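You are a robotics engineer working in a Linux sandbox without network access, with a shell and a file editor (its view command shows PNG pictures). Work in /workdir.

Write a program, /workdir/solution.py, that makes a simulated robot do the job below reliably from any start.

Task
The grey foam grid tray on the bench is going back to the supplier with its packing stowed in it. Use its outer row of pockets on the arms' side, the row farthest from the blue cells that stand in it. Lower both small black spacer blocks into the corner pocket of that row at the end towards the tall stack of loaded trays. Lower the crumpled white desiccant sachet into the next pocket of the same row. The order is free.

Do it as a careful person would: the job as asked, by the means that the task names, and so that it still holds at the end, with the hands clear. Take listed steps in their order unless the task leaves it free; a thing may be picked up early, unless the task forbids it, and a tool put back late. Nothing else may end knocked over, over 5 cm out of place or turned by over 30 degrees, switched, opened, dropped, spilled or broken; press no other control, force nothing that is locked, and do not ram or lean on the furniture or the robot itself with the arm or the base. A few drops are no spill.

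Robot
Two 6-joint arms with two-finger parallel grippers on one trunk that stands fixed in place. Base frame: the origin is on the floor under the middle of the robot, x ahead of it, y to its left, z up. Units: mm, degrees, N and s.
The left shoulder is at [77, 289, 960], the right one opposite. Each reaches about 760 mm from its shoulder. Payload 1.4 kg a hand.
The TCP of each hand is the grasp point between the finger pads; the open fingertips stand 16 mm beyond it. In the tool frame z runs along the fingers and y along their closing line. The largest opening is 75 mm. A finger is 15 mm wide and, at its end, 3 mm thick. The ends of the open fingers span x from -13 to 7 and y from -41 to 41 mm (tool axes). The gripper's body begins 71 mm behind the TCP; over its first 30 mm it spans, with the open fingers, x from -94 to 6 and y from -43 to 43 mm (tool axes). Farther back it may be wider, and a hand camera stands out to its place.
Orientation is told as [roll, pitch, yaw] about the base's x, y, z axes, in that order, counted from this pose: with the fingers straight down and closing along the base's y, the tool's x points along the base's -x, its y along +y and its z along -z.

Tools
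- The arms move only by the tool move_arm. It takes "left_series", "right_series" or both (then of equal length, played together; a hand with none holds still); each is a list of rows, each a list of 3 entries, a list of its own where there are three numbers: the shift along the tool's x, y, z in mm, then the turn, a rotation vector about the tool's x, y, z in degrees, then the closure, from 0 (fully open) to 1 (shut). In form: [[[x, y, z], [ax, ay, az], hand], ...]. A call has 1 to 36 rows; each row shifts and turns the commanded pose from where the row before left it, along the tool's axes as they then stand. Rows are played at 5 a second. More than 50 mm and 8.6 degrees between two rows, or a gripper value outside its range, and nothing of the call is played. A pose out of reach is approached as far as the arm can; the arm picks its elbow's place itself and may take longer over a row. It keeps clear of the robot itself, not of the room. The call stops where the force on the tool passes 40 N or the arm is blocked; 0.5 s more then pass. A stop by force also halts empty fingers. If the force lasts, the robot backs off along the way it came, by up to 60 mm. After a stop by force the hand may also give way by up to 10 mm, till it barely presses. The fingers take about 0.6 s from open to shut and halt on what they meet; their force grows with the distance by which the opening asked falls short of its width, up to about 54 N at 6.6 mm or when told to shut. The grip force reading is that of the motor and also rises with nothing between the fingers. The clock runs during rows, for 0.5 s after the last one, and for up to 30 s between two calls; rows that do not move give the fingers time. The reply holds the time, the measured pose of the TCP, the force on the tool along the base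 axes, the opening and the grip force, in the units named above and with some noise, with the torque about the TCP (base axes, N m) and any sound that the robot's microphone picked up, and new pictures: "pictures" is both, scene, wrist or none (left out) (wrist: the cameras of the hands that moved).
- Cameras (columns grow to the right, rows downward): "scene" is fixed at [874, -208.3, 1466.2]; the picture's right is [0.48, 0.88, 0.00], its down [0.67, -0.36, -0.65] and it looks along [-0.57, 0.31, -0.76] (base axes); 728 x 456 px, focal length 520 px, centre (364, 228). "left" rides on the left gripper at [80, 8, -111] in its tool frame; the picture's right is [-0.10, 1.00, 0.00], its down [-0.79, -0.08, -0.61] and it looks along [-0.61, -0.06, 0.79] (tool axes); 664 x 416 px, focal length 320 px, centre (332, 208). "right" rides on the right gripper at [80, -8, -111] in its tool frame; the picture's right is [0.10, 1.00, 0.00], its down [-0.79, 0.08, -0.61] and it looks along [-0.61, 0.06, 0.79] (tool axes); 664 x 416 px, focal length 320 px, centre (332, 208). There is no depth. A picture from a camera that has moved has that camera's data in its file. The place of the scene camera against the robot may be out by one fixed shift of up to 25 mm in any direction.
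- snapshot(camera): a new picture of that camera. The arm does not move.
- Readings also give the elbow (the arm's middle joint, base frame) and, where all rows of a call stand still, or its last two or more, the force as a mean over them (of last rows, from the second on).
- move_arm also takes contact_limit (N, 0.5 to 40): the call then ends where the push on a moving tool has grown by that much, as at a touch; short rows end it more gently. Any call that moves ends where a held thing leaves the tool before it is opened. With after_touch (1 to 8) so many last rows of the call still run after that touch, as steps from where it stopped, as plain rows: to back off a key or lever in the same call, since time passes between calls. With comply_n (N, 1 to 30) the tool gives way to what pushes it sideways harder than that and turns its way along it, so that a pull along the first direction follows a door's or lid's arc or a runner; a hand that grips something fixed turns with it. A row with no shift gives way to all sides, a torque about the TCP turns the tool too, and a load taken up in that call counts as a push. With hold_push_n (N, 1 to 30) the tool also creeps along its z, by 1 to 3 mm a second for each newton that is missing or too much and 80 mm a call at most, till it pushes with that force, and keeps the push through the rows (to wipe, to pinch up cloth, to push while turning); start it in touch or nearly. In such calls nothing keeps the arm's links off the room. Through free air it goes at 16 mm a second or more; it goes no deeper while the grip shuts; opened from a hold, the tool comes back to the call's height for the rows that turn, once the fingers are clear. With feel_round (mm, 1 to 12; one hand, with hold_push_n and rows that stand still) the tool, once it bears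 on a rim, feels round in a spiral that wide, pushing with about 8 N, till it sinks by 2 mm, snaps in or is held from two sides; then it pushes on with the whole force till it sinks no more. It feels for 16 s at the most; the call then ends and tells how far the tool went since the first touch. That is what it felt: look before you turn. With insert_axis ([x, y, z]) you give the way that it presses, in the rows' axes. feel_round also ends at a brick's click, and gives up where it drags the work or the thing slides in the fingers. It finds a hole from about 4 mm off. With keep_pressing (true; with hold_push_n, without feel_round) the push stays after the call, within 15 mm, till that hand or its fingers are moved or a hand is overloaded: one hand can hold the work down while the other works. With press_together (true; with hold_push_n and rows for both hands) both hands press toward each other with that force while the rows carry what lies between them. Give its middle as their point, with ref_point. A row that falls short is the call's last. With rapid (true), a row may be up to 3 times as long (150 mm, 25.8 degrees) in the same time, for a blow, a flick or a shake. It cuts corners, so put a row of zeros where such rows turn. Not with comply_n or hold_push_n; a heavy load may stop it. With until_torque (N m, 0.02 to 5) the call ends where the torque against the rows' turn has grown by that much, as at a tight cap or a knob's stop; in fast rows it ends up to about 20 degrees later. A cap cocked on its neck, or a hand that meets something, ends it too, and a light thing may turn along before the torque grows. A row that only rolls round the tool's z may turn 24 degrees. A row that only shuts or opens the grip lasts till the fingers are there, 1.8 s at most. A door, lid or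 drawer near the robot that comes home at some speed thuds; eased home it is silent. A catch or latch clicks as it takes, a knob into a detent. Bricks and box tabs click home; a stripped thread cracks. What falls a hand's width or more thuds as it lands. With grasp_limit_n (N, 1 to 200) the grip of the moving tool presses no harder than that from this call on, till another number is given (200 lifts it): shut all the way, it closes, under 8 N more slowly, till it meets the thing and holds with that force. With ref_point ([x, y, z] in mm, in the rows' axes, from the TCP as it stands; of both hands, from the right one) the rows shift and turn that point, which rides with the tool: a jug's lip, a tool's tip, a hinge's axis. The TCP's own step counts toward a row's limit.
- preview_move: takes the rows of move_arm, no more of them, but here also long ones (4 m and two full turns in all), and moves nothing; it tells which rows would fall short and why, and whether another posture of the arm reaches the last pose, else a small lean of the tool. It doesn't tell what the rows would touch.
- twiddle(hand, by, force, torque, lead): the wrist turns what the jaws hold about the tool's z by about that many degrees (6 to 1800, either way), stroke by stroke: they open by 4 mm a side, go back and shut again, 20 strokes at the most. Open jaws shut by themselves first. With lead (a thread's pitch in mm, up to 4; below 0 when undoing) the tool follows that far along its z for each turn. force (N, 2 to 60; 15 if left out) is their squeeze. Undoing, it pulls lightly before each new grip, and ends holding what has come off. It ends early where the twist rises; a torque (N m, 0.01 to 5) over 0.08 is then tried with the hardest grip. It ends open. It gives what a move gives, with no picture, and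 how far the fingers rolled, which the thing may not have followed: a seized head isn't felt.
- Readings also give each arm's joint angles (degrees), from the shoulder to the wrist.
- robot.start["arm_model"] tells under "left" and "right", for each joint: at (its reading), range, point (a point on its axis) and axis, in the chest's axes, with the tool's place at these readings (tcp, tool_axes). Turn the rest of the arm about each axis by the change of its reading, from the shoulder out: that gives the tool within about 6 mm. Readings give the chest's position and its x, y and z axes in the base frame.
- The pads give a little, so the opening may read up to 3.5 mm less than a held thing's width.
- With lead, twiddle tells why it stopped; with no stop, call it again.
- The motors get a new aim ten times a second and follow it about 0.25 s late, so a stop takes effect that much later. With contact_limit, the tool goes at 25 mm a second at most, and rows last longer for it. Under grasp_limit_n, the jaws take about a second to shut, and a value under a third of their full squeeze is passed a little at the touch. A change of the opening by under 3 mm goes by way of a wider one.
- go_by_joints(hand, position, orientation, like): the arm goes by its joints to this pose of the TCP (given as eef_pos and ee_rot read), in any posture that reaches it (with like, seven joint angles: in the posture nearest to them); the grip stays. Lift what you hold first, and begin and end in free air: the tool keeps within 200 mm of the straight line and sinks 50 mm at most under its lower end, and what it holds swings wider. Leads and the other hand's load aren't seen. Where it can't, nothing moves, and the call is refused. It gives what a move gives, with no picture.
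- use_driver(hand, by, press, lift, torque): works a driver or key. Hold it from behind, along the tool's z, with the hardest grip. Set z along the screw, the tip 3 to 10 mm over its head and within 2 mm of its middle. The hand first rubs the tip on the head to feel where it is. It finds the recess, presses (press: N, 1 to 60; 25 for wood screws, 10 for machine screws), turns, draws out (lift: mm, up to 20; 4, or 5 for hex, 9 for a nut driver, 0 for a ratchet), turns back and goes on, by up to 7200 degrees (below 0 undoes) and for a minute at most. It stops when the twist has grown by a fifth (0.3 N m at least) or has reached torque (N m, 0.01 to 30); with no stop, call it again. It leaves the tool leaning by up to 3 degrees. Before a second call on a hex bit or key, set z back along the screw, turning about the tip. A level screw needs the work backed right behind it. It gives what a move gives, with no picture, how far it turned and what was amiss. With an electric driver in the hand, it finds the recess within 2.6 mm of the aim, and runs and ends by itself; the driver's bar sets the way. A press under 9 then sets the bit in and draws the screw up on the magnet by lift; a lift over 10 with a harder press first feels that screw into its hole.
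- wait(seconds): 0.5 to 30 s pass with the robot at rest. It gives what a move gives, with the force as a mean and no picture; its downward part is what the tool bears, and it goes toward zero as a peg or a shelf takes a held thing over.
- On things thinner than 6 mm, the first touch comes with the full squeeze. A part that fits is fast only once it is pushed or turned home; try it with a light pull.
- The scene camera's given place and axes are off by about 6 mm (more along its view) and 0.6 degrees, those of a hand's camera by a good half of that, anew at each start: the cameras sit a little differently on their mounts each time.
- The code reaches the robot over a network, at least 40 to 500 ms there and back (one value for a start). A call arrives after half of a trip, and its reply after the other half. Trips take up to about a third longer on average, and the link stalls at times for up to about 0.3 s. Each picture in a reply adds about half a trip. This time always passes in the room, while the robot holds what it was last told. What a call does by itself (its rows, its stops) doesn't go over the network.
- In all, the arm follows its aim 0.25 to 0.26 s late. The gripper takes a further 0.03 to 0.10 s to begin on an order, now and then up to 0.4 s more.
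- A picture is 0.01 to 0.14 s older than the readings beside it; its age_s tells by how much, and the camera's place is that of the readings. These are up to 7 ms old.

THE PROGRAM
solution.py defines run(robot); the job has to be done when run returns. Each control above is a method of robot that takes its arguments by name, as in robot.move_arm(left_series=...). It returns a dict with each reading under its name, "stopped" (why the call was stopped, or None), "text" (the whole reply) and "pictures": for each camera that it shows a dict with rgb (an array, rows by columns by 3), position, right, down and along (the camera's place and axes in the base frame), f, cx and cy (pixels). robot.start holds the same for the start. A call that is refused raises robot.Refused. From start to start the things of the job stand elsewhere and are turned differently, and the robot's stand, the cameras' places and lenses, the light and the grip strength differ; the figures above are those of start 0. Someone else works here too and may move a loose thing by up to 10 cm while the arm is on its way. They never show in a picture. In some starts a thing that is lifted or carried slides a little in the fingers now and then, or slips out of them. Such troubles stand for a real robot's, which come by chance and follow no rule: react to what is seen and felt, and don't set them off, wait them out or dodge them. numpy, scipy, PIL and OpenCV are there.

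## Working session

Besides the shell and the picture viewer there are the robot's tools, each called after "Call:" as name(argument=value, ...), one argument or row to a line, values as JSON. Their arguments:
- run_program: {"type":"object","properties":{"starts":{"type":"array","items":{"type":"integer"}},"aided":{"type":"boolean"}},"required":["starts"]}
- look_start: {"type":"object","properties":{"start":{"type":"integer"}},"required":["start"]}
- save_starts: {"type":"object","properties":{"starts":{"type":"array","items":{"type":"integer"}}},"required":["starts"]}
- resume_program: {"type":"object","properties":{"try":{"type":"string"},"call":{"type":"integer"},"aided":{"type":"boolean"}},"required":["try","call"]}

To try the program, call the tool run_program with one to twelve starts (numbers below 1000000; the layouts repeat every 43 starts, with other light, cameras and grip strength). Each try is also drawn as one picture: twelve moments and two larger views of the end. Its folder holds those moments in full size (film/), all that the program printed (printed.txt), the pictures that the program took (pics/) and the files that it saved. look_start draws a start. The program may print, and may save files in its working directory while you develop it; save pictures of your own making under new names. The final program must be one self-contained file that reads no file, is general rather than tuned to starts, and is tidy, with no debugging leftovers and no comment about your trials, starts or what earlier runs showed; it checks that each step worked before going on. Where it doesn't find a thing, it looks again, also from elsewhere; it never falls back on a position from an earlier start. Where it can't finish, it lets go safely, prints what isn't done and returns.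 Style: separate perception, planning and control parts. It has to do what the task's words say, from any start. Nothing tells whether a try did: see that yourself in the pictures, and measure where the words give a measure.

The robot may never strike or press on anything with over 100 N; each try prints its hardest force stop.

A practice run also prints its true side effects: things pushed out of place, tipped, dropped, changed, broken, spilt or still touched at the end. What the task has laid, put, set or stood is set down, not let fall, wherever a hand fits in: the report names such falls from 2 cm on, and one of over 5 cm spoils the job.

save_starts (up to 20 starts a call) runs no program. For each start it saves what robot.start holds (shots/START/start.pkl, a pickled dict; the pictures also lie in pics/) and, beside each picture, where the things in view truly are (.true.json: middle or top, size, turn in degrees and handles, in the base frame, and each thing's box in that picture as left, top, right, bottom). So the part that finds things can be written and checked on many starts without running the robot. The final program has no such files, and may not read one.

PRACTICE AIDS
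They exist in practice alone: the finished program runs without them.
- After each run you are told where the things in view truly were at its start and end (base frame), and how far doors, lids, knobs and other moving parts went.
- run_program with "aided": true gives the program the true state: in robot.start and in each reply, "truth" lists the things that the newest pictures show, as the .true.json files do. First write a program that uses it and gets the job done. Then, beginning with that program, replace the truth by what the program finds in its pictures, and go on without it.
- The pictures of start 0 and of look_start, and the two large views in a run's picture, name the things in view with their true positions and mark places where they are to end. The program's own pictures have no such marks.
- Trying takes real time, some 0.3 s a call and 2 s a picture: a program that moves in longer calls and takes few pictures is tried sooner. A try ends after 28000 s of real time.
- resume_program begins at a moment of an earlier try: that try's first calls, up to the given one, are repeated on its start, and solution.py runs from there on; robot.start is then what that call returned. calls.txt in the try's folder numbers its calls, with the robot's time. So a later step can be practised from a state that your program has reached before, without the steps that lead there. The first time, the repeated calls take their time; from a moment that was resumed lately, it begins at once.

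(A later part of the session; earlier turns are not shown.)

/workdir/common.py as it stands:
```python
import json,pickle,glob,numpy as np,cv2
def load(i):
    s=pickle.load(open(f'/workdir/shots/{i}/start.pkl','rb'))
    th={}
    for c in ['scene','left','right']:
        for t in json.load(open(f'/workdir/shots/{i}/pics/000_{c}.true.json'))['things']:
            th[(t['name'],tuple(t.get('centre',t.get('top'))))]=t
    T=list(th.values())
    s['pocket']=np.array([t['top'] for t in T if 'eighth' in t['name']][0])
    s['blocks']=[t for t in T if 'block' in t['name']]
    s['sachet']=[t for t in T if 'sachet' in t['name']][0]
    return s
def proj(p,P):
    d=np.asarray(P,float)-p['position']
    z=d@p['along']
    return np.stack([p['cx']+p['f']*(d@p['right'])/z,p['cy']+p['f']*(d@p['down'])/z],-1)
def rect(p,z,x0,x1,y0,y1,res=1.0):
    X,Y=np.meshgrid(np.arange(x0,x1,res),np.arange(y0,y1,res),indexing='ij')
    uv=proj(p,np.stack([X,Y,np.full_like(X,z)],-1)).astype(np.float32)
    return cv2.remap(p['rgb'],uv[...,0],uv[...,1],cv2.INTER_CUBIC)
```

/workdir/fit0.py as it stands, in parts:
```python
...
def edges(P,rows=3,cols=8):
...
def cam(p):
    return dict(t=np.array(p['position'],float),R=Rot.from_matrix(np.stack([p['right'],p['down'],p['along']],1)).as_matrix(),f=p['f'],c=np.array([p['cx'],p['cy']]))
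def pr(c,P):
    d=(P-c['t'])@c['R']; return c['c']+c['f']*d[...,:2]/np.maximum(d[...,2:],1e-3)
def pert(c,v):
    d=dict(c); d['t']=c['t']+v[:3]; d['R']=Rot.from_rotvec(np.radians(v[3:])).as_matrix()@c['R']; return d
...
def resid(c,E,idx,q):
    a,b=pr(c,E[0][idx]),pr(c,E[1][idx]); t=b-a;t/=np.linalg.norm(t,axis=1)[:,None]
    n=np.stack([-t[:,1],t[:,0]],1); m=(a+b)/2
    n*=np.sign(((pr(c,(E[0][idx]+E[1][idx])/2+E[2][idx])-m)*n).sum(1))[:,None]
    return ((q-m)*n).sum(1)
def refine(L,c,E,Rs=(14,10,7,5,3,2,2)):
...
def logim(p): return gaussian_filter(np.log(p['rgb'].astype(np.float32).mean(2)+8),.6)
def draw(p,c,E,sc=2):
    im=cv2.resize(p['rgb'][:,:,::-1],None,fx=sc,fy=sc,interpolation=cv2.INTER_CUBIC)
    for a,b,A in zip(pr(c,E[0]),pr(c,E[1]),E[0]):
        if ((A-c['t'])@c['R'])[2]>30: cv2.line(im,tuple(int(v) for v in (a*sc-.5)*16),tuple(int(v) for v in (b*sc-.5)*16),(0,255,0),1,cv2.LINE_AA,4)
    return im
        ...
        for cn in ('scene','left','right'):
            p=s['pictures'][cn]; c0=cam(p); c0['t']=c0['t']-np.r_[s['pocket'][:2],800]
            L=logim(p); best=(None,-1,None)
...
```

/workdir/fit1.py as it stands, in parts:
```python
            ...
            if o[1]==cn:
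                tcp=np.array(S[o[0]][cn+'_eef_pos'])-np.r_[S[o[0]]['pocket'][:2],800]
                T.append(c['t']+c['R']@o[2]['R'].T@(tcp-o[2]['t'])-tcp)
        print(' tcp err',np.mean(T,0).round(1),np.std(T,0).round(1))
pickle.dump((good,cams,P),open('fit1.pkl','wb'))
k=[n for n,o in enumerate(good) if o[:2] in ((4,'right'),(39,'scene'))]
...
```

View /workdir/v/z.png

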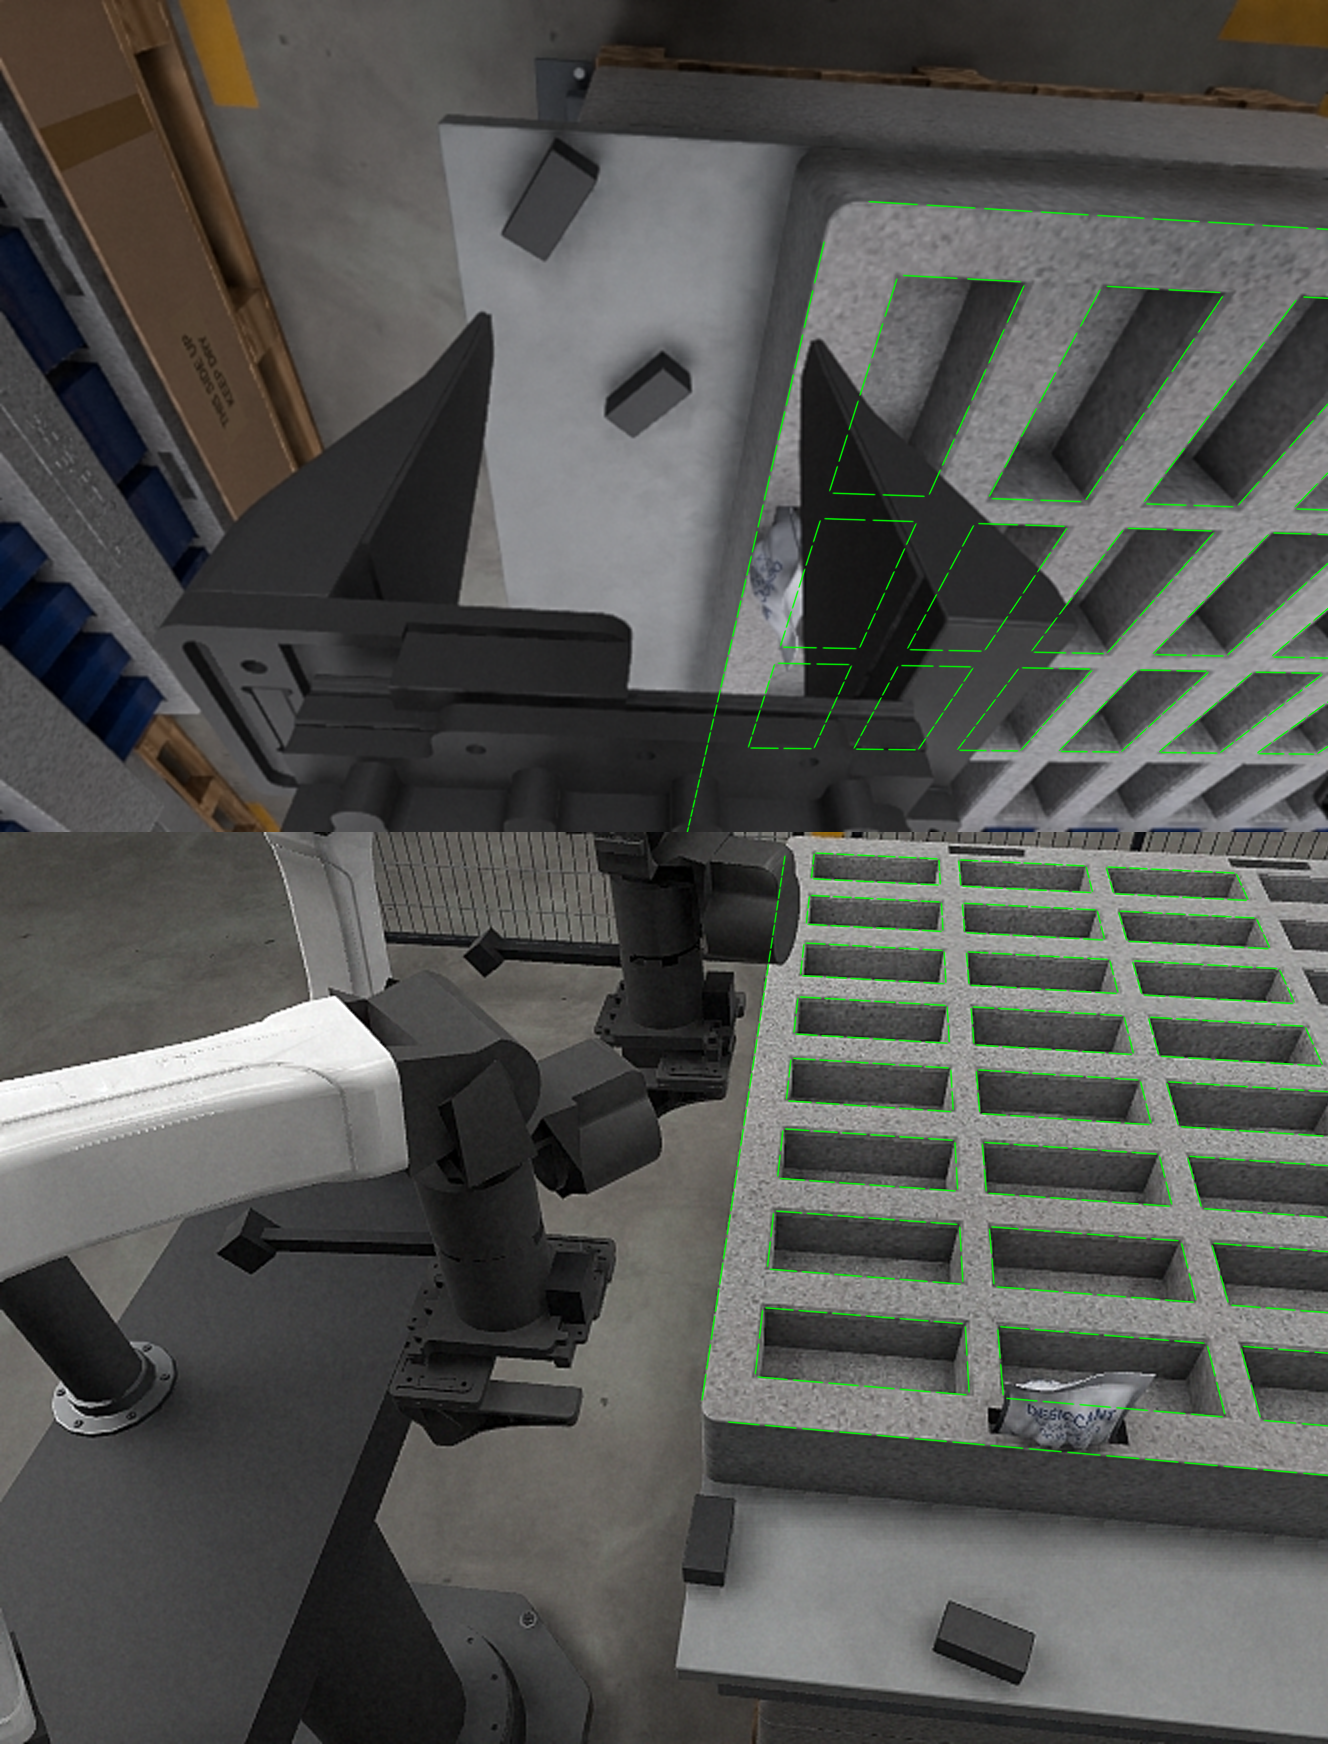

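```bash
cd /workdir; cat > fit2.py <<'E'
import fit0
from fit0 import *
good,cams,P0=pickle.load(open('fit1.pkl','rb'))
S={i:load(i) for i in range(46)}
Ls={o[:2]:logim(S[o[0]]['pictures'][o[1]]) for o in good}
P={'front':132.,'side':87.}
for i in range(4): P[f'x{i}a']=i*209-90.;P[f'x{i}b']=i*209+90.
for j in range(8): P[f'y{j}a']=j*124.6-38.7;P[f'y{j}b']=j*124.6+38.7
def edges2(P):
    E=[]
    def add(a,b,n,kind,k):
        a=np.array(a,float);b=np.array(b,float)
        for i in range(k): E.append((a+(b-a)*(i+.08)/k,a+(b-a)*(i+.92)/k,np.array(n,float),kind))
    for i in range(4):
        for j in range(8):
            xa,xb,ya,yb=P[f'x{i}a'],P[f'x{i}b'],P[f'y{j}a'],P[f'y{j}b']
            add([xa,ya,0],[xb,ya,0],[0,-1,0],'la',5);add([xa,yb,0],[xb,yb,0],[0,1,0],'lb',5)
            add([xa,ya,0],[xa,yb,0],[-1,0,0],'sa',2);add([xb,ya,0],[xb,yb,0],[1,0,0],'sb',2)
    add([-P['front'],-70,0],[-P['front'],900,0],[1,0,0],'ofront',30)
    add([-110,-P['side'],0],[800,-P['side'],0],[0,1,0],'oside',30)
    return [np.array([e[k] for e in E]) for k in range(4)]
keys=list(P)
G=[]
for it in range(6):
    E=edges2(P); n_=len(keys); AtA=np.eye(n_)*1e-3; Atb=np.zeros(n_); st={}; G=[]
    Es=[edges2({**P,k:P[k]+.5}) for k in keys]
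    for n,o in enumerate(good):
        c,sc,(idx,q,w)=refine(Ls[o[:2]],cams[n],E,(3,2)); cams[n]=c
        r=resid(c,E,idx,q); w=w/np.sqrt(1+(r/1.)**2)
        Jc=np.stack([(resid(pert(c,np.eye(6)[k]*.01),E,idx,q)-r)/.01 for k in range(6)],1)*w[:,None]
        Jp=np.stack([(resid(c,e,idx,q)-r)/.5 for e in Es],1)*w[:,None]
        Q=np.eye(len(r))-Jc@np.linalg.pinv(Jc)
        AtA+=Jp.T@Q@Jp; Atb-=Jp.T@Q@(r*w)
        for k,rr in zip(E[3][idx],r): st.setdefault((o[1],str(k)),[]).append(rr)
        G.append((o[1],q,r,E[3][idx]))
    for ks,v in ((('x0a','x0b'),0),(('y0a','y0b'),0),(('y1a','y1b'),249.2)):
        a=np.array([k in ks for k in keys],float); AtA+=1e6*np.outer(a,a); Atb+=1e6*a*(v-sum(P[k] for k in ks))
    d=np.linalg.solve(AtA,Atb)
    for k,v in zip(keys,d): P[k]+=float(v)
    print({k:round(v,1) for k,v in P.items()})
for k in sorted(st): print(k,len(st[k]),np.median(st[k]).round(2),np.median(np.abs(st[k])).round(2))
for cn in ('scene','left','right'):
    D=np.array([np.r_[c['t']-o[2]['t'],Rot.from_matrix(c['R']@o[2]['R'].T).as_rotvec(degrees=True)] for c,o in zip(cams,good) if o[1]==cn])
    print(cn,len(D),D.mean(0).round(2),D.std(0).round(2))
    if cn!='scene':
        T=[]
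        for c,o in zip(cams,good):
            if o[1]==cn:
                tcp=np.array(S[o[0]][cn+'_eef_pos'])-np.r_[S[o[0]]['pocket'][:2],800]
                T.append(c['t']+c['R']@o[2]['R'].T@(tcp-o[2]['t'])-tcp)
        print(' tcp err',np.mean(T,0).round(1),np.std(T,0).round(1))
pickle.dump((good,cams,P),open('fit2.pkl','wb'))
k=[n for n,o in enumerate(good) if o[:2] in ((4,'left'),(10,'left'))]
a=[draw(S[good[n][0]]['pictures'][good[n][1]],cams[n],E,3) for n in k]
cv2.imwrite('v/z.png',a[0])
E
time python3 fit2.py
```

```text
{'front': 132.1, 'side': 87.2, 'x0a': -90.2, 'x0b': 90.2, 'x1a': 118.9, 'x1b': 298.8, 'x2a': 328.5, 'x2b': 508.9, 'x3a': 537.4, 'x3b': 713.7, 'y0a': -39.0, 'y0b': 39.0, 'y1a': 85.7, 'y1b': 163.5, 'y2a': 210.3, 'y2b': 288.0, 'y3a': 335.2, 'y3b': 412.5, 'y4a': 460.2, 'y4b': 536.9, 'y5a': 585.3, 'y5b': 661.0, 'y6a': 710.0, 'y6b': 785.5, 'y7a': 834.4, 'y7b': 909.5}
{'front': 132.2, 'side': 87.2, 'x0a': -90.2, 'x0b': 90.2, 'x1a': 118.9, 'x1b': 298.6, 'x2a': 328.7, 'x2b': 509.4, 'x3a': 537.6, 'x3b': 710.4, 'y0a': -39.1, 'y0b': 39.1, 'y1a': 85.6, 'y1b': 163.6, 'y2a': 210.3, 'y2b': 288.1, 'y3a': 335.2, 'y3b': 412.6, 'y4a': 460.3, 'y4b': 537.0, 'y5a': 585.5, 'y5b': 661.1, 'y6a': 710.2, 'y6b': 785.6, 'y7a': 834.6, 'y7b': 909.5}
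{'front': 132.2, 'side': 87.2, 'x0a': -90.2, 'x0b': 90.2, 'x1a': 118.9, 'x1b': 298.5, 'x2a': 329.0, 'x2b': 509.9, 'x3a': 537.7, 'x3b': 707.3, 'y0a': -39.1, 'y0b': 39.1, 'y1a': 85.6, 'y1b': 163.6, 'y2a': 210.3, 'y2b': 288.1, 'y3a': 335.3, 'y3b': 412.6, 'y4a': 460.4, 'y4b': 537.0, 'y5a': 585.6, 'y5b': 661.2, 'y6a': 710.4, 'y6b': 785.7, 'y7a': 834.8, 'y7b': 909.6}
{'front': 132.2, 'side': 87.2, 'x0a': -90.2, 'x0b': 90.2, 'x1a': 118.9, 'x1b': 298.4, 'x2a': 329.1, 'x2b': 510.3, 'x3a': 537.8, 'x3b': 704.0, 'y0a': -39.1, 'y0b': 39.1, 'y1a': 85.6, 'y1b': 163.6, 'y2a': 210.3, 'y2b': 288.1, 'y3a': 335.3, 'y3b': 412.7, 'y4a': 460.4, 'y4b': 537.1, 'y5a': 585.7, 'y5b': 661.2, 'y6a': 710.5, 'y6b': 785.8, 'y7a': 834.9, 'y7b': 909.7}
{'front': 132.2, 'side': 87.2, 'x0a': -90.2, 'x0b': 90.2, 'x1a': 118.9, 'x1b': 298.3, 'x2a': 329.2, 'x2b': 510.5, 'x3a': 537.9, 'x3b': 700.6, 'y0a': -39.2, 'y0b': 39.2, 'y1a': 85.6, 'y1b': 163.6, 'y2a': 210.3, 'y2b': 288.1, 'y3a': 335.3, 'y3b': 412.7, 'y4a': 460.4, 'y4b': 537.1, 'y5a': 585.7, 'y5b': 661.3, 'y6a': 710.5, 'y6b': 785.8, 'y7a': 834.9, 'y7b': 909.7}
{'front': 132.2, 'side': 87.2, 'x0a': -90.2, 'x0b': 90.2, 'x1a': 118.9, 'x1b': 298.3, 'x2a': 329.3, 'x2b': 510.5, 'x3a': 537.9, 'x3b': 698.5, 'y0a': -39.2, 'y0b': 39.2, 'y1a': 85.6, 'y1b': 163.6, 'y2a': 210.3, 'y2b': 288.1, 'y3a': 335.3, 'y3b': 412.7, 'y4a': 460.4, 'y4b': 537.1, 'y5a': 585.7, 'y5b': 661.3, 'y6a': 710.5, 'y6b': 785.8, 'y7a': 834.9, 'y7b': 909.8}
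('left', 'la') 2126 0.04 0.23
('left', 'lb') 2073 0.05 0.3
('left', 'ofront') 568 0.02 0.15
('left', 'oside') 406 -0.43 1.41
('left', 'sa') 1018 -0.06 0.2
('left', 'sb') 820 -0.27 0.55
('right', 'la') 816 -0.33 0.39
('right', 'lb') 762 -0.3 0.35
('right', 'ofront') 156 -0.02 0.12
('right', 'oside') 304 0.01 0.1
('right', 'sa') 369 0.02 0.14
('right', 'sb') 324 0.1 0.66
('scene', 'la') 2008 0.02 0.12
('scene', 'lb') 1897 -0.01 0.14
('scene', 'ofront') 799 -0.06 0.11
('scene', 'oside') 433 0.09 0.12
('scene', 'sa') 996 0.03 0.53
('scene', 'sb') 595 0.13 0.26
scene 34 [-4.38 -1.03 16.64  0.1  -0.24 -0.1 ] [7.63 4.57 5.36 0.34 0.37 0.33]
left 41 [-1.71 -1.08  2.2  -0.27 -0.44  0.4 ] [5.61 4.34 4.68 1.33 2.19 1.78]
 tcp err [-0.9 -1.   3. ] [2.7 4.4 3.2]
right 20 [-0.68  0.87  0.83 -0.17 -0.25  0.09] [5.47 3.82 4.98 1.56 1.46 1.98]
 tcp err [-0.3  0.7  1.2] [4.2 4.6 4.4]
real	0m11.923s
user	0m21.608s
sys	0m0.294s
```

View /workdir/v/z.png

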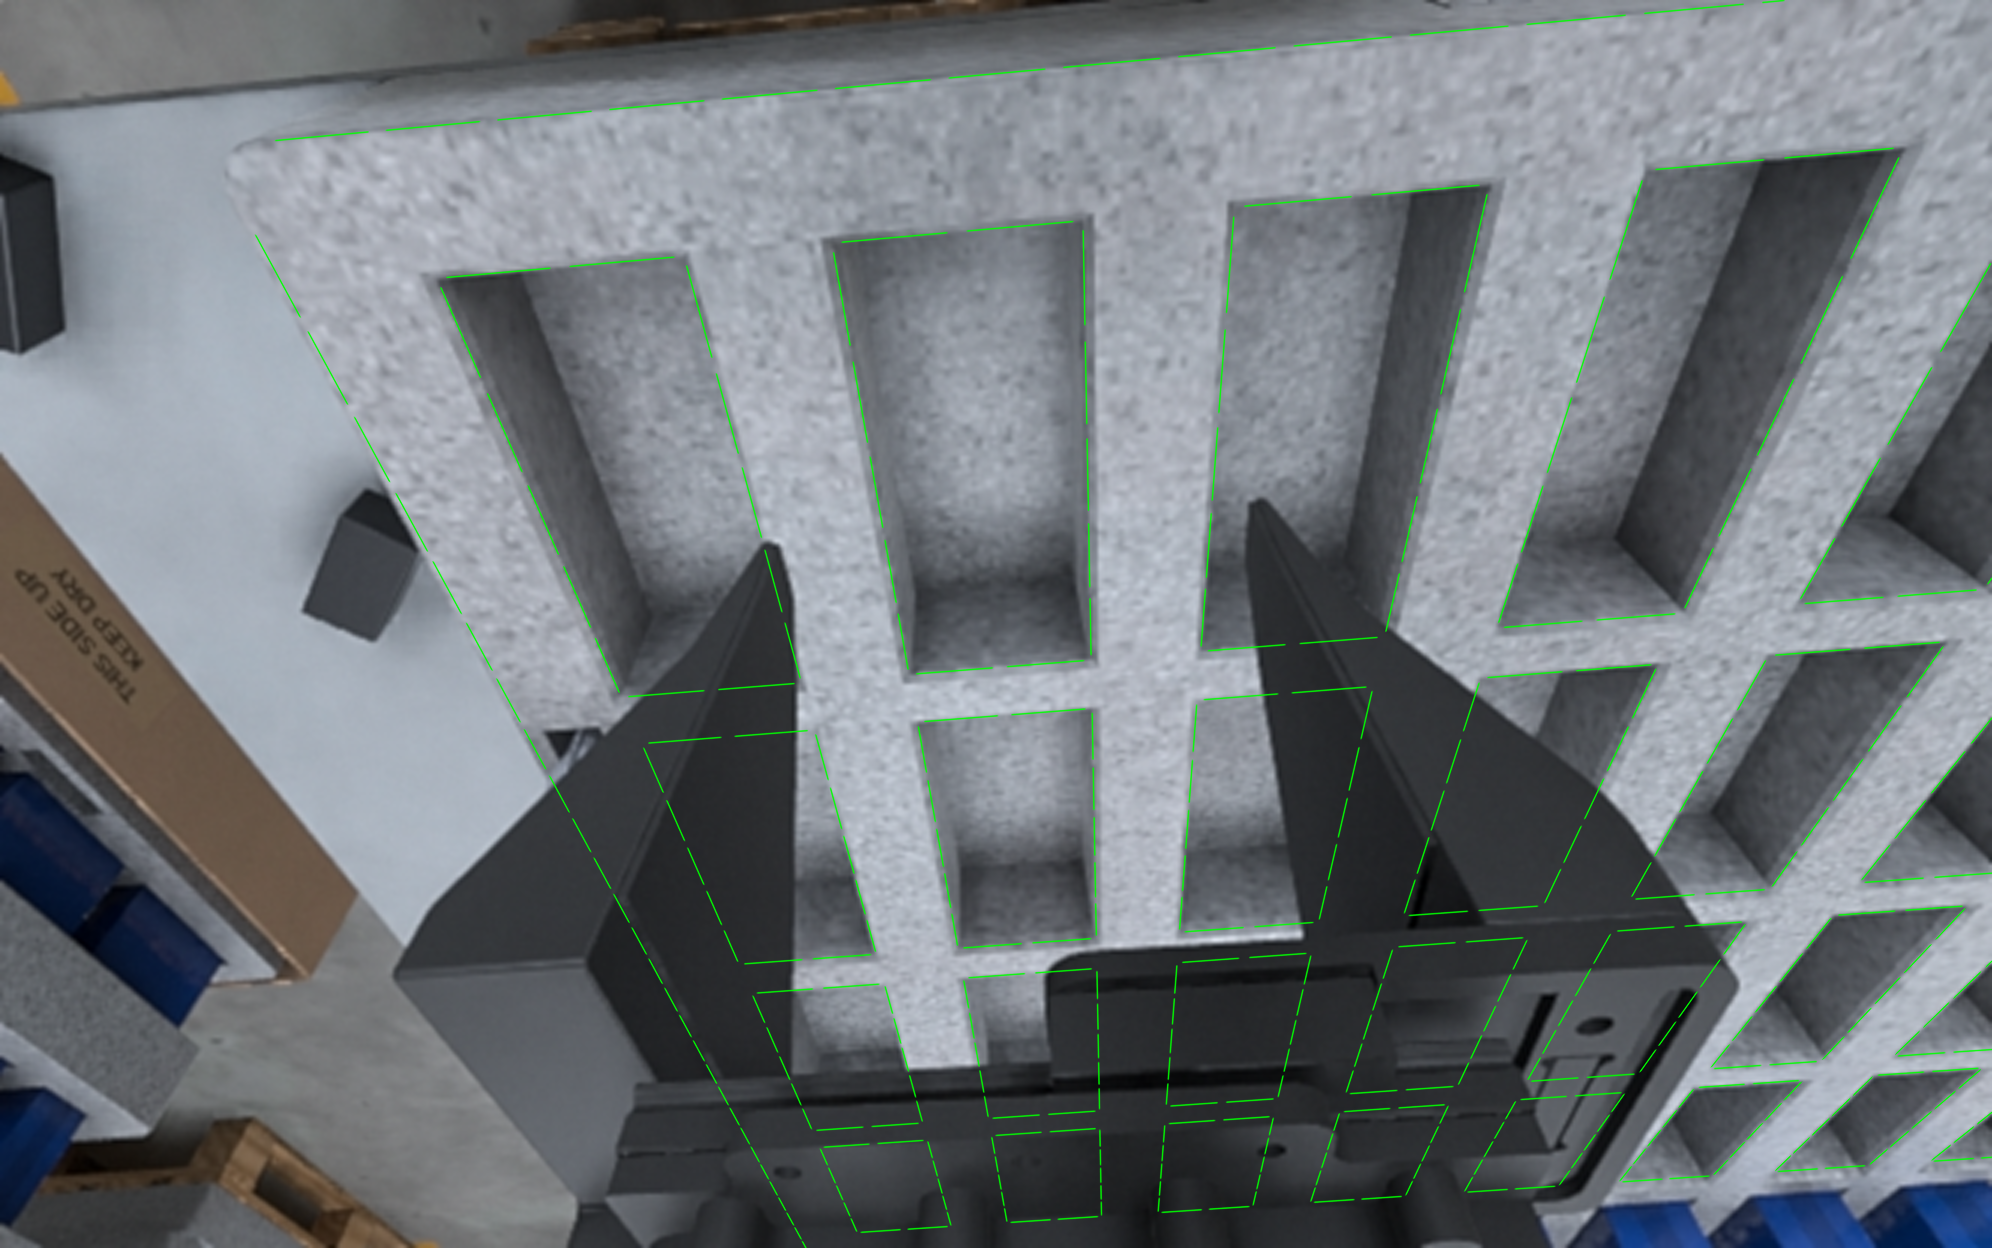

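```bash
cd /workdir; python3 -c "
import cv2,numpy as np
d='runs/005_start0/pics/'
def g(n):
    im=cv2.imread(d+n+'_right.png'); im=(255*(im/255.)**.55).astype(np.uint8); im=cv2.resize(im[130:416,60:600],None,fx=3,fy=3,interpolation=cv2.INTER_CUBIC)
    for u in range(100,600,50): cv2.line(im,((u-60)*3,0),((u-60)*3,10),(0,255,255)); cv2.putText(im,str(u),((u-60)*3,25),0,.5,(0,255,255))
    for v in range(150,416,50): cv2.line(im,(0,(v-130)*3),(10,(v-130)*3),(0,255,255)); cv2.putText(im,str(v),(12,(v-130)*3),0,.5,(0,255,255))
    return im
cv2.imwrite('v/z.png',np.vstack([g('029'),g('028')]))
"
```

```text
(no output)
```

View /workdir/v/z.png

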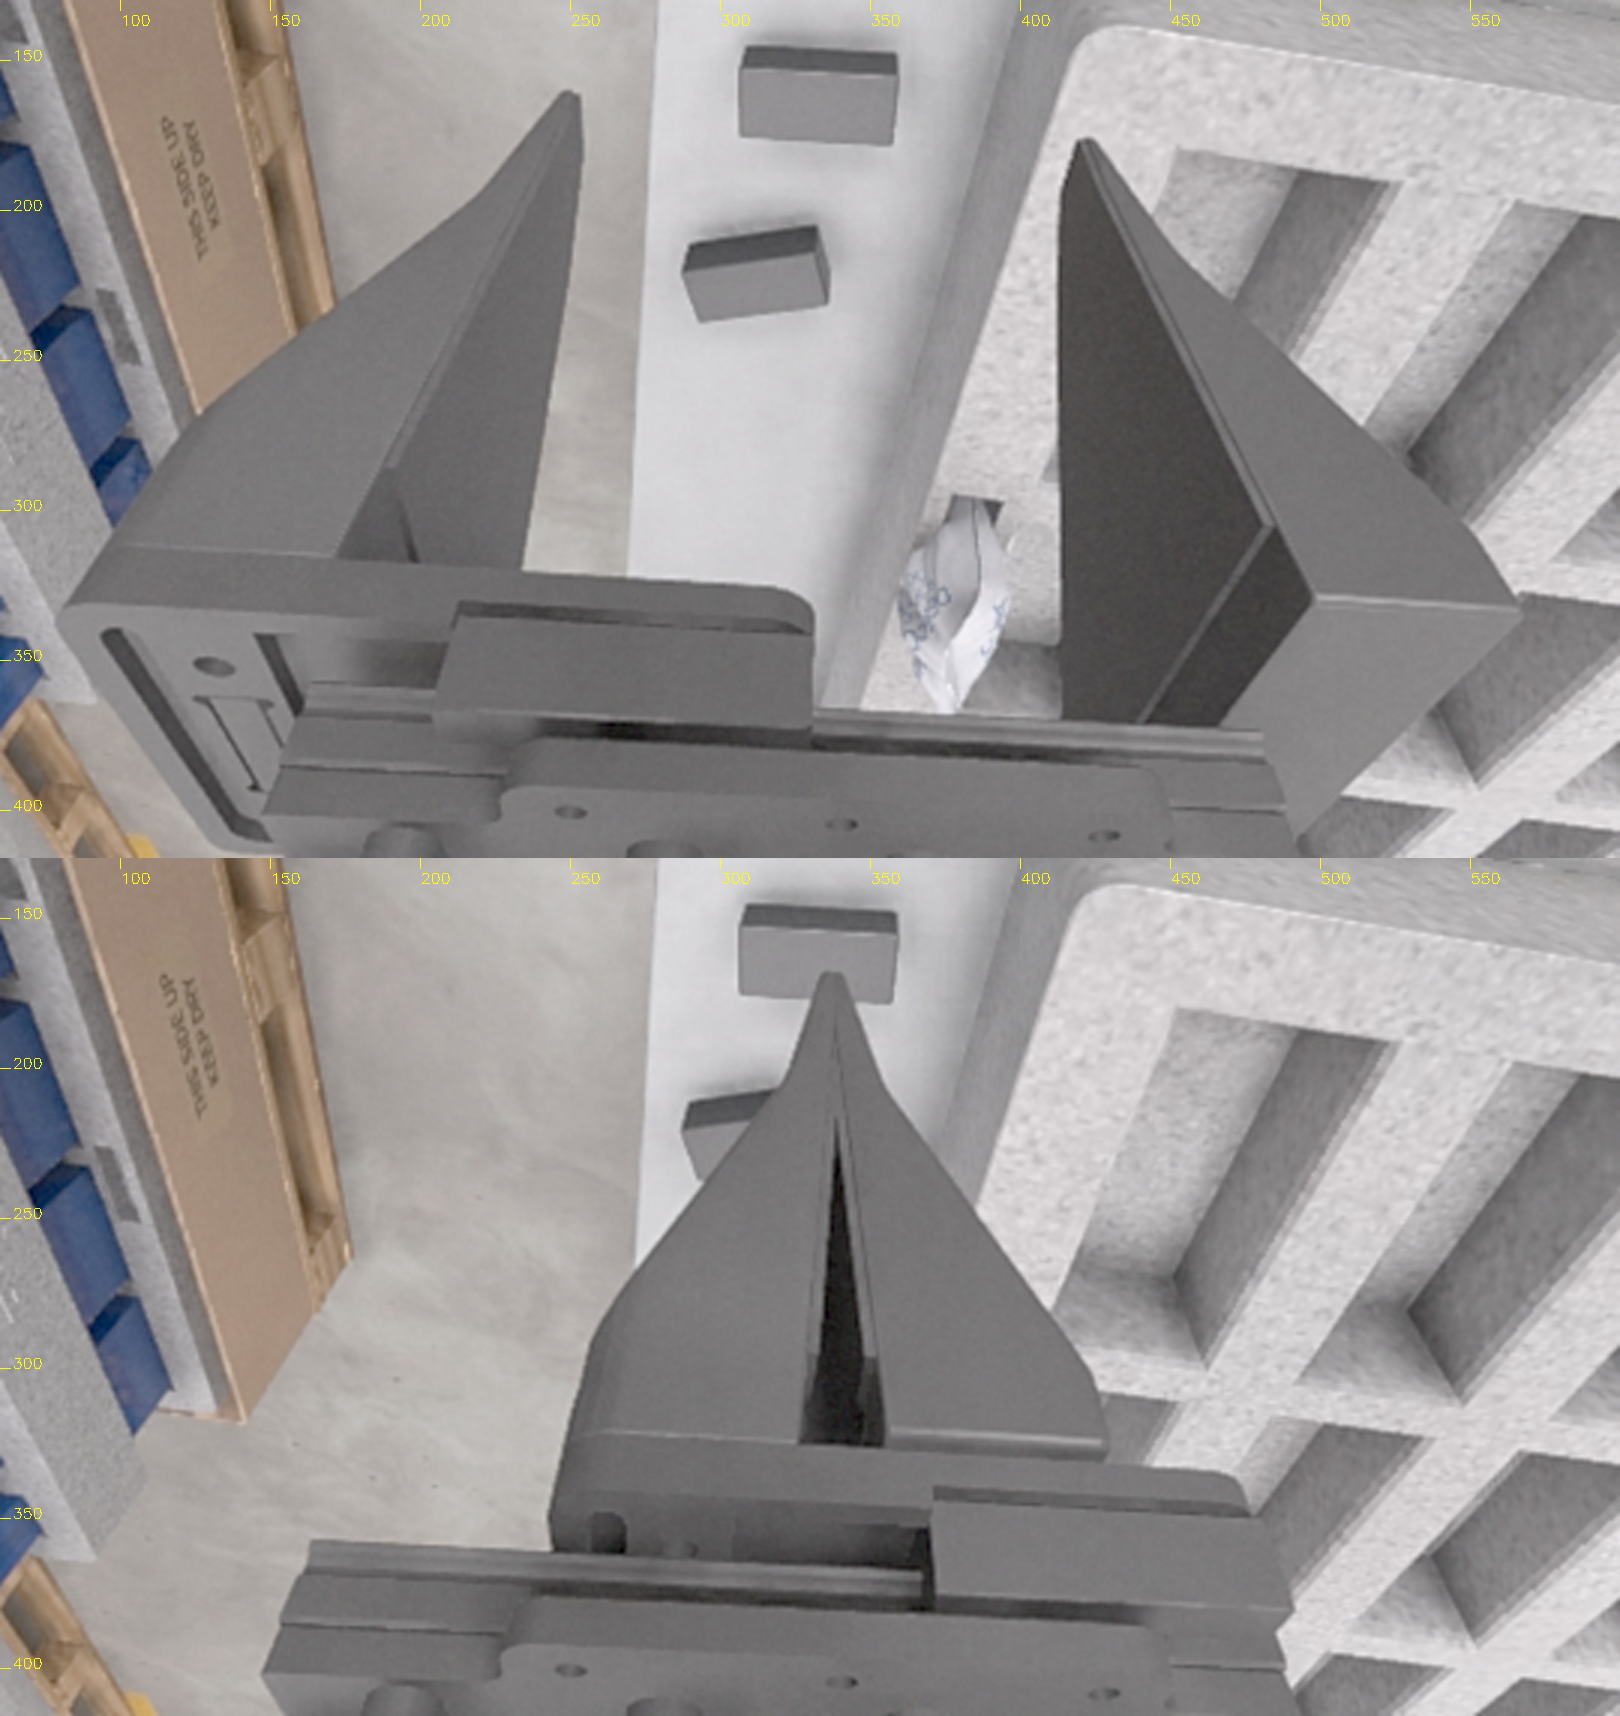

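```bash
cd /workdir; cat > kin0.py <<'E'
from common import *
from scipy.spatial.transform import Rotation as Rot
R0=np.diag([-1.,1,-1])
def pose(r,h): return np.array(r[h+'_eef_pos'],float), Rot.from_euler('xyz',r[h+'_ee_rot'],degrees=True).as_matrix()@R0
def ik(h,p,R):
    sg=1 if h=='right' else -1
    base=np.array([60.,-300*sg,960])
    a=R[...,2];x=R[...,0]
    C=p-166.5*a-43.4*x-base
    az=np.arctan2(C[...,1],C[...,0]); er=np.stack([np.cos(az),np.sin(az),0*az],-1); n=np.stack([-np.sin(az),np.cos(az),0*az],-1)
    an=(a*n).sum(-1); d=a-an[...,None]*n; d/=np.linalg.norm(d,axis=-1,keepdims=True)
    W=C-74*d; r=(W*er).sum(-1)-20; z=W[...,2]; D=np.hypot(r,z)
    L1,L2=264.,252.2
    bend=np.arccos(np.clip((D*D-L1*L1-L2*L2)/(2*L1*L2),-1,1))
    sh=np.arctan2(r,z)-np.arctan2(L2*np.sin(bend),L1+L2*np.cos(bend))
    dang=np.arctan2((d*er).sum(-1),d[...,2])%(2*np.pi)
    u=np.cross(d,n)
    roll=np.arctan2((np.cross(-u,x)*a).sum(-1),(-u*x).sum(-1))
    return np.degrees(np.stack([az*sg,sh,bend,dang-sh-bend,np.arcsin(an),roll],-1)),D
if __name__=='__main__':
    for r in pickle.load(open('runs/005_start0/log.pkl','rb'))[4:]:
        for h in ('right','left'):
            q,D=ik(h,*pose(r,h)); j=np.delete(r[h+'_joint angles'],2); print(h,q.round(1),j,(j-q).round(1),D.round())
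E
python3 kin0.py
cat > ov.py <<'E'
from kin0 import *
from fit0 import cam,pr,refine,edges,logim
P={'py':124.6,'px':209,'hw':39,'hl':90,'front':132.2,'side':87.2}
E=edges(P); log=pickle.load(open('runs/005_start0/log.pkl','rb'))
o=np.array([483,35,798.]); ims=[]
def box(lo,hi):
    c=np.array([[x,y,z] for x in (lo[0],hi[0]) for y in (lo[1],hi[1]) for z in (lo[2],hi[2])],float)
    return [(c[i],c[j]) for i in range(8) for j in range(i) if bin(i^j).count('1')==1]
for r in log[5:]:
    p=r['pictures']['scene']; c=cam(p); c['t']=c['t']-o; c,_,_=refine(logim(p),c,E)
    t,R=pose(r,'right'); im=cv2.resize((255*(p['rgb'][:,:,::-1]/255.)**.55).astype(np.uint8),None,fx=3,fy=3,interpolation=cv2.INTER_CUBIC)
    segs=box((-94,-43,-101),(6,43,-71))+box((-13,38,0),(7,41,16))+box((-13,-41,0),(7,-38,16))+box((75,-20,-132),(99,4,-108))+[(np.array([-43.4,0,-71]),np.array([-43.4,0,-166.5]))]
    for a,b in segs:
        q=pr(c,np.array([a,b])@R.T+t-o)*3; cv2.line(im,tuple(q[0].astype(int)),tuple(q[1].astype(int)),(0,255,0),1,cv2.LINE_AA)
    m=pr(c,R@np.array([-20,0,-90])+t-o)*3
    ims.append(cv2.getRectSubPix(im,(800,800),tuple(m)))
cv2.imwrite('v/z.png',np.vstack([np.hstack(ims[:2]),np.hstack(ims[2:])]))
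E
python3 ov.py
```

```text
right [30.8 15.4 70.9 93.6  0.4 30.9] [30.7 15.6 84.5 79.9 89.6 30.8] [ -0.1   0.2  13.6 -13.7  89.2  -0.1] 421.0
left [ 32.4  17.8  67.2  95.    0.4 -32.2] [32.3 17.9 80.9 81.2 90.4 32.1] [ -0.1   0.1  13.7 -13.8  90.   64.3] 430.0
right [27.5 17.6 72.2 71.  -8.  26. ] [27.4 17.7 85.8 57.3 97.9 25.9] [-1.000e-01  1.000e-01  1.360e+01 -1.370e+01  1.059e+02 -1.000e-01] 417.0
left [ 32.4  17.8  67.2  95.    0.4 -32.2] [32.3 17.9 80.9 81.2 90.4 32.1] [ -0.1   0.1  13.7 -13.8  90.   64.3] 430.0
right [23.5 11.3 83.2 66.9 -7.3 82. ] [23.4 11.3 97.  53.1 97.3 81.9] [-1.000e-01  0.000e+00  1.380e+01 -1.380e+01  1.046e+02 -1.000e-01] 386.0
left [ 32.4  17.8  67.2  95.    0.4 -32.2] [32.3 17.9 80.9 81.2 90.4 32.1] [ -0.1   0.1  13.7 -13.8  90.   64.3] 430.0
right [ 33.8  19.6  72.   71.2 -10.3 -27.2] [ 33.9  19.7  85.6  57.5 100.4 -27.2] [ 1.000e-01  1.000e-01  1.360e+01 -1.370e+01  1.107e+02  0.000e+00] 418.0
left [ 32.3  17.8  67.2  95.    0.4 -32.1] [32.3 17.9 80.9 81.2 90.4 32.1] [ -0.    0.1  13.7 -13.8  90.   64.2] 430.0
right [21.5 47.2 35.4 95.5 -0.3 21.2] [21.4 47.4 48.8 81.8 90.3 21.1] [ -0.1   0.2  13.4 -13.7  90.6  -0.1] 492.0
left [ 32.3  17.8  67.2  95.    0.4 -32.1] [32.3 17.9 80.9 81.2 90.4 32.1] [ -0.    0.1  13.7 -13.8  90.   64.2] 430.0
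```

View /workdir/v/z.png

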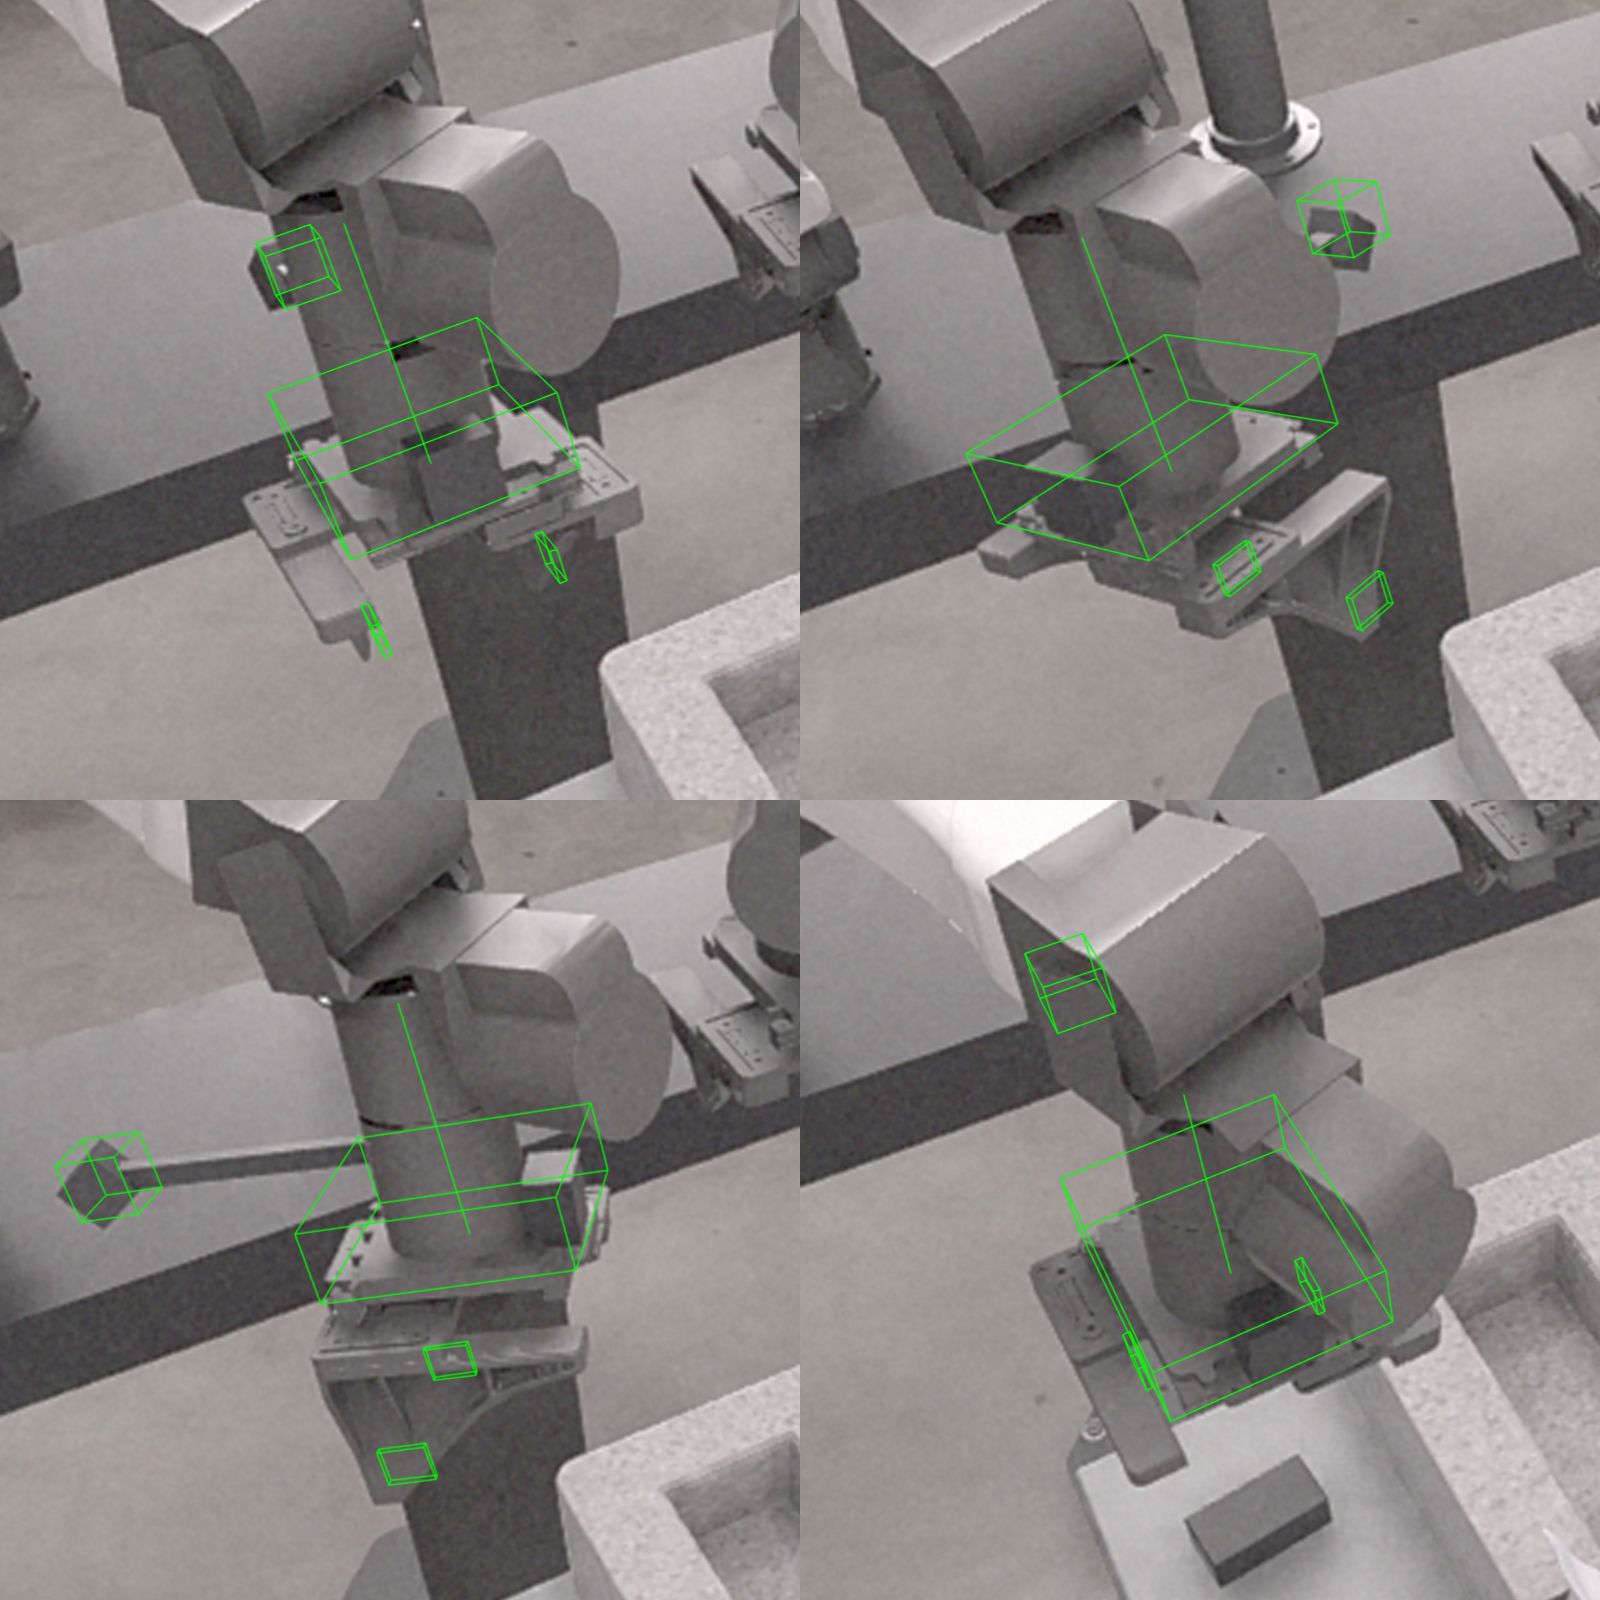

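```bash
cd /workdir; cat > xbase.py <<'E'
import numpy as np, pickle
from scipy.spatial.transform import Rotation as Rot
R0=np.diag([-1.,1,-1])
def pose(r,h): return np.array(r[h+'_eef_pos'],float), Rot.from_euler('xyz',r[h+'_ee_rot'],degrees=True).as_matrix()@R0
def ori(yaw,tilt=0,lean=0): return Rot.from_euler('ZXY',[yaw,lean,-tilt],degrees=True).as_matrix()@R0
LOG=[]
class Arm:
    def __init__(s,robot,h):
        s.robot=robot;s.h=h;s.r=robot.start;s.p,s.R=pose(s.r,h);s.R=R0.copy();s.g=0.
    def go(s,p,R=None,g=None,step=25,dstep=6,still=0,**kw):
        p=np.array(p,float);R=s.R if R is None else R; g=s.g if g is None else g
        rv=Rot.from_matrix(s.R.T@R).as_rotvec()
        n=max(1,int(np.ceil(max(np.linalg.norm(p-s.p)/step,np.degrees(np.linalg.norm(rv))/dstep))))
        rows=[];d=(p-s.p)/n;Rk=s.R
        for k in range(n):
            rows.append([(Rk.T@d).tolist(),np.degrees(rv/n).tolist(),g]);Rk=Rk@Rot.from_rotvec(rv/n).as_matrix()
        rows+=[[[0,0,0],[0,0,0],g]]*still
        while rows:
            k=dict(kw)
            if len(rows)>36: k.pop('pictures',None)
            s.r=s.robot.move_arm(**{s.h+'_series':rows[:36]},**k);rows=rows[36:]
            if s.r['stopped']: break
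        s.p,s.R,s.g=p,R,g
        mp,mR=pose(s.r,s.h)
        print(s.h,'to',p.round(),'err',(mp-p).round(1),Rot.from_matrix(mR@R.T).as_rotvec(degrees=True).round(1),'F',s.r[s.h+'_ft_force'],'op',s.r[s.h+'_opening'],s.r[s.h+'_gripper_force'],s.r['stopped'] or '')
        if s.r['stopped']: print(s.r['text'][:400]); s.p,s.R=mp,mR
        if s.r['pictures']: LOG.append(s.r)
        return s.r
def truth(r,name): return [t for t in r['truth'] if name in t['name']]
E
cat > x1.py <<'E'
def run(robot):
    R=Arm(robot,'right');L=Arm(robot,'left')
    P=np.array(truth(robot.start,'eighth')[0]['top'])
    L.go([300,330,1030])
    R.go([330,-130,1000],ori(0),pictures='wrist')
    if abs(P[0]-483)+abs(P[1]-35)<1:
        L.go([360,90,1040],ori(-90,50))
        for yaw,g in ((0,0),(0,1),(70,0),(-80,0),(-80,1)):
            R.go([340,-130,1020],ori(yaw),g,still=3); LOG[-1]['x']=0
            r=robot.snapshot(camera='left'); LOG.append({**R.r,'pictures':r['pictures']})
        L.go([300,330,1030],ori(0))
    R.go([330,-130,1000],ori(0),0)
    R.go([380,P[1]-100,980],ori(80),pictures='wrist')
    R.go([420,P[1]-150,900],ori(80),pictures='wrist')
    R.go([380,P[1]-150,1000],ori(0,15),pictures='wrist')
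    R.go([P[0],P[1],900],ori(0,35),pictures='wrist')
    R.go([P[0],P[1],860],ori(0,35),pictures='wrist')
    R.go([P[0]-50,P[1],850],ori(0,20),pictures='wrist')
    R.go([P[0]-50,P[1]-40,930],ori(0,30))
    R.go([P[0]+50,P[1]-66,930],ori(0,50),pictures='wrist')
    R.go([P[0]+110,P[1]-66,915],ori(0,60),pictures='wrist')
    R.go([P[0]-50,P[1]-170,900],ori(0,20),pictures='wrist')
    R.go([P[0]-50,P[1]-190,850],ori(-40,20),pictures='wrist')
    R.go([P[0]-50,P[1]-190,850],ori(50,20),pictures='wrist')
    pickle.dump(LOG,open('log.pkl','wb'))
E
cat xbase.py x1.py > solution.py
```

```text
(no output)
```

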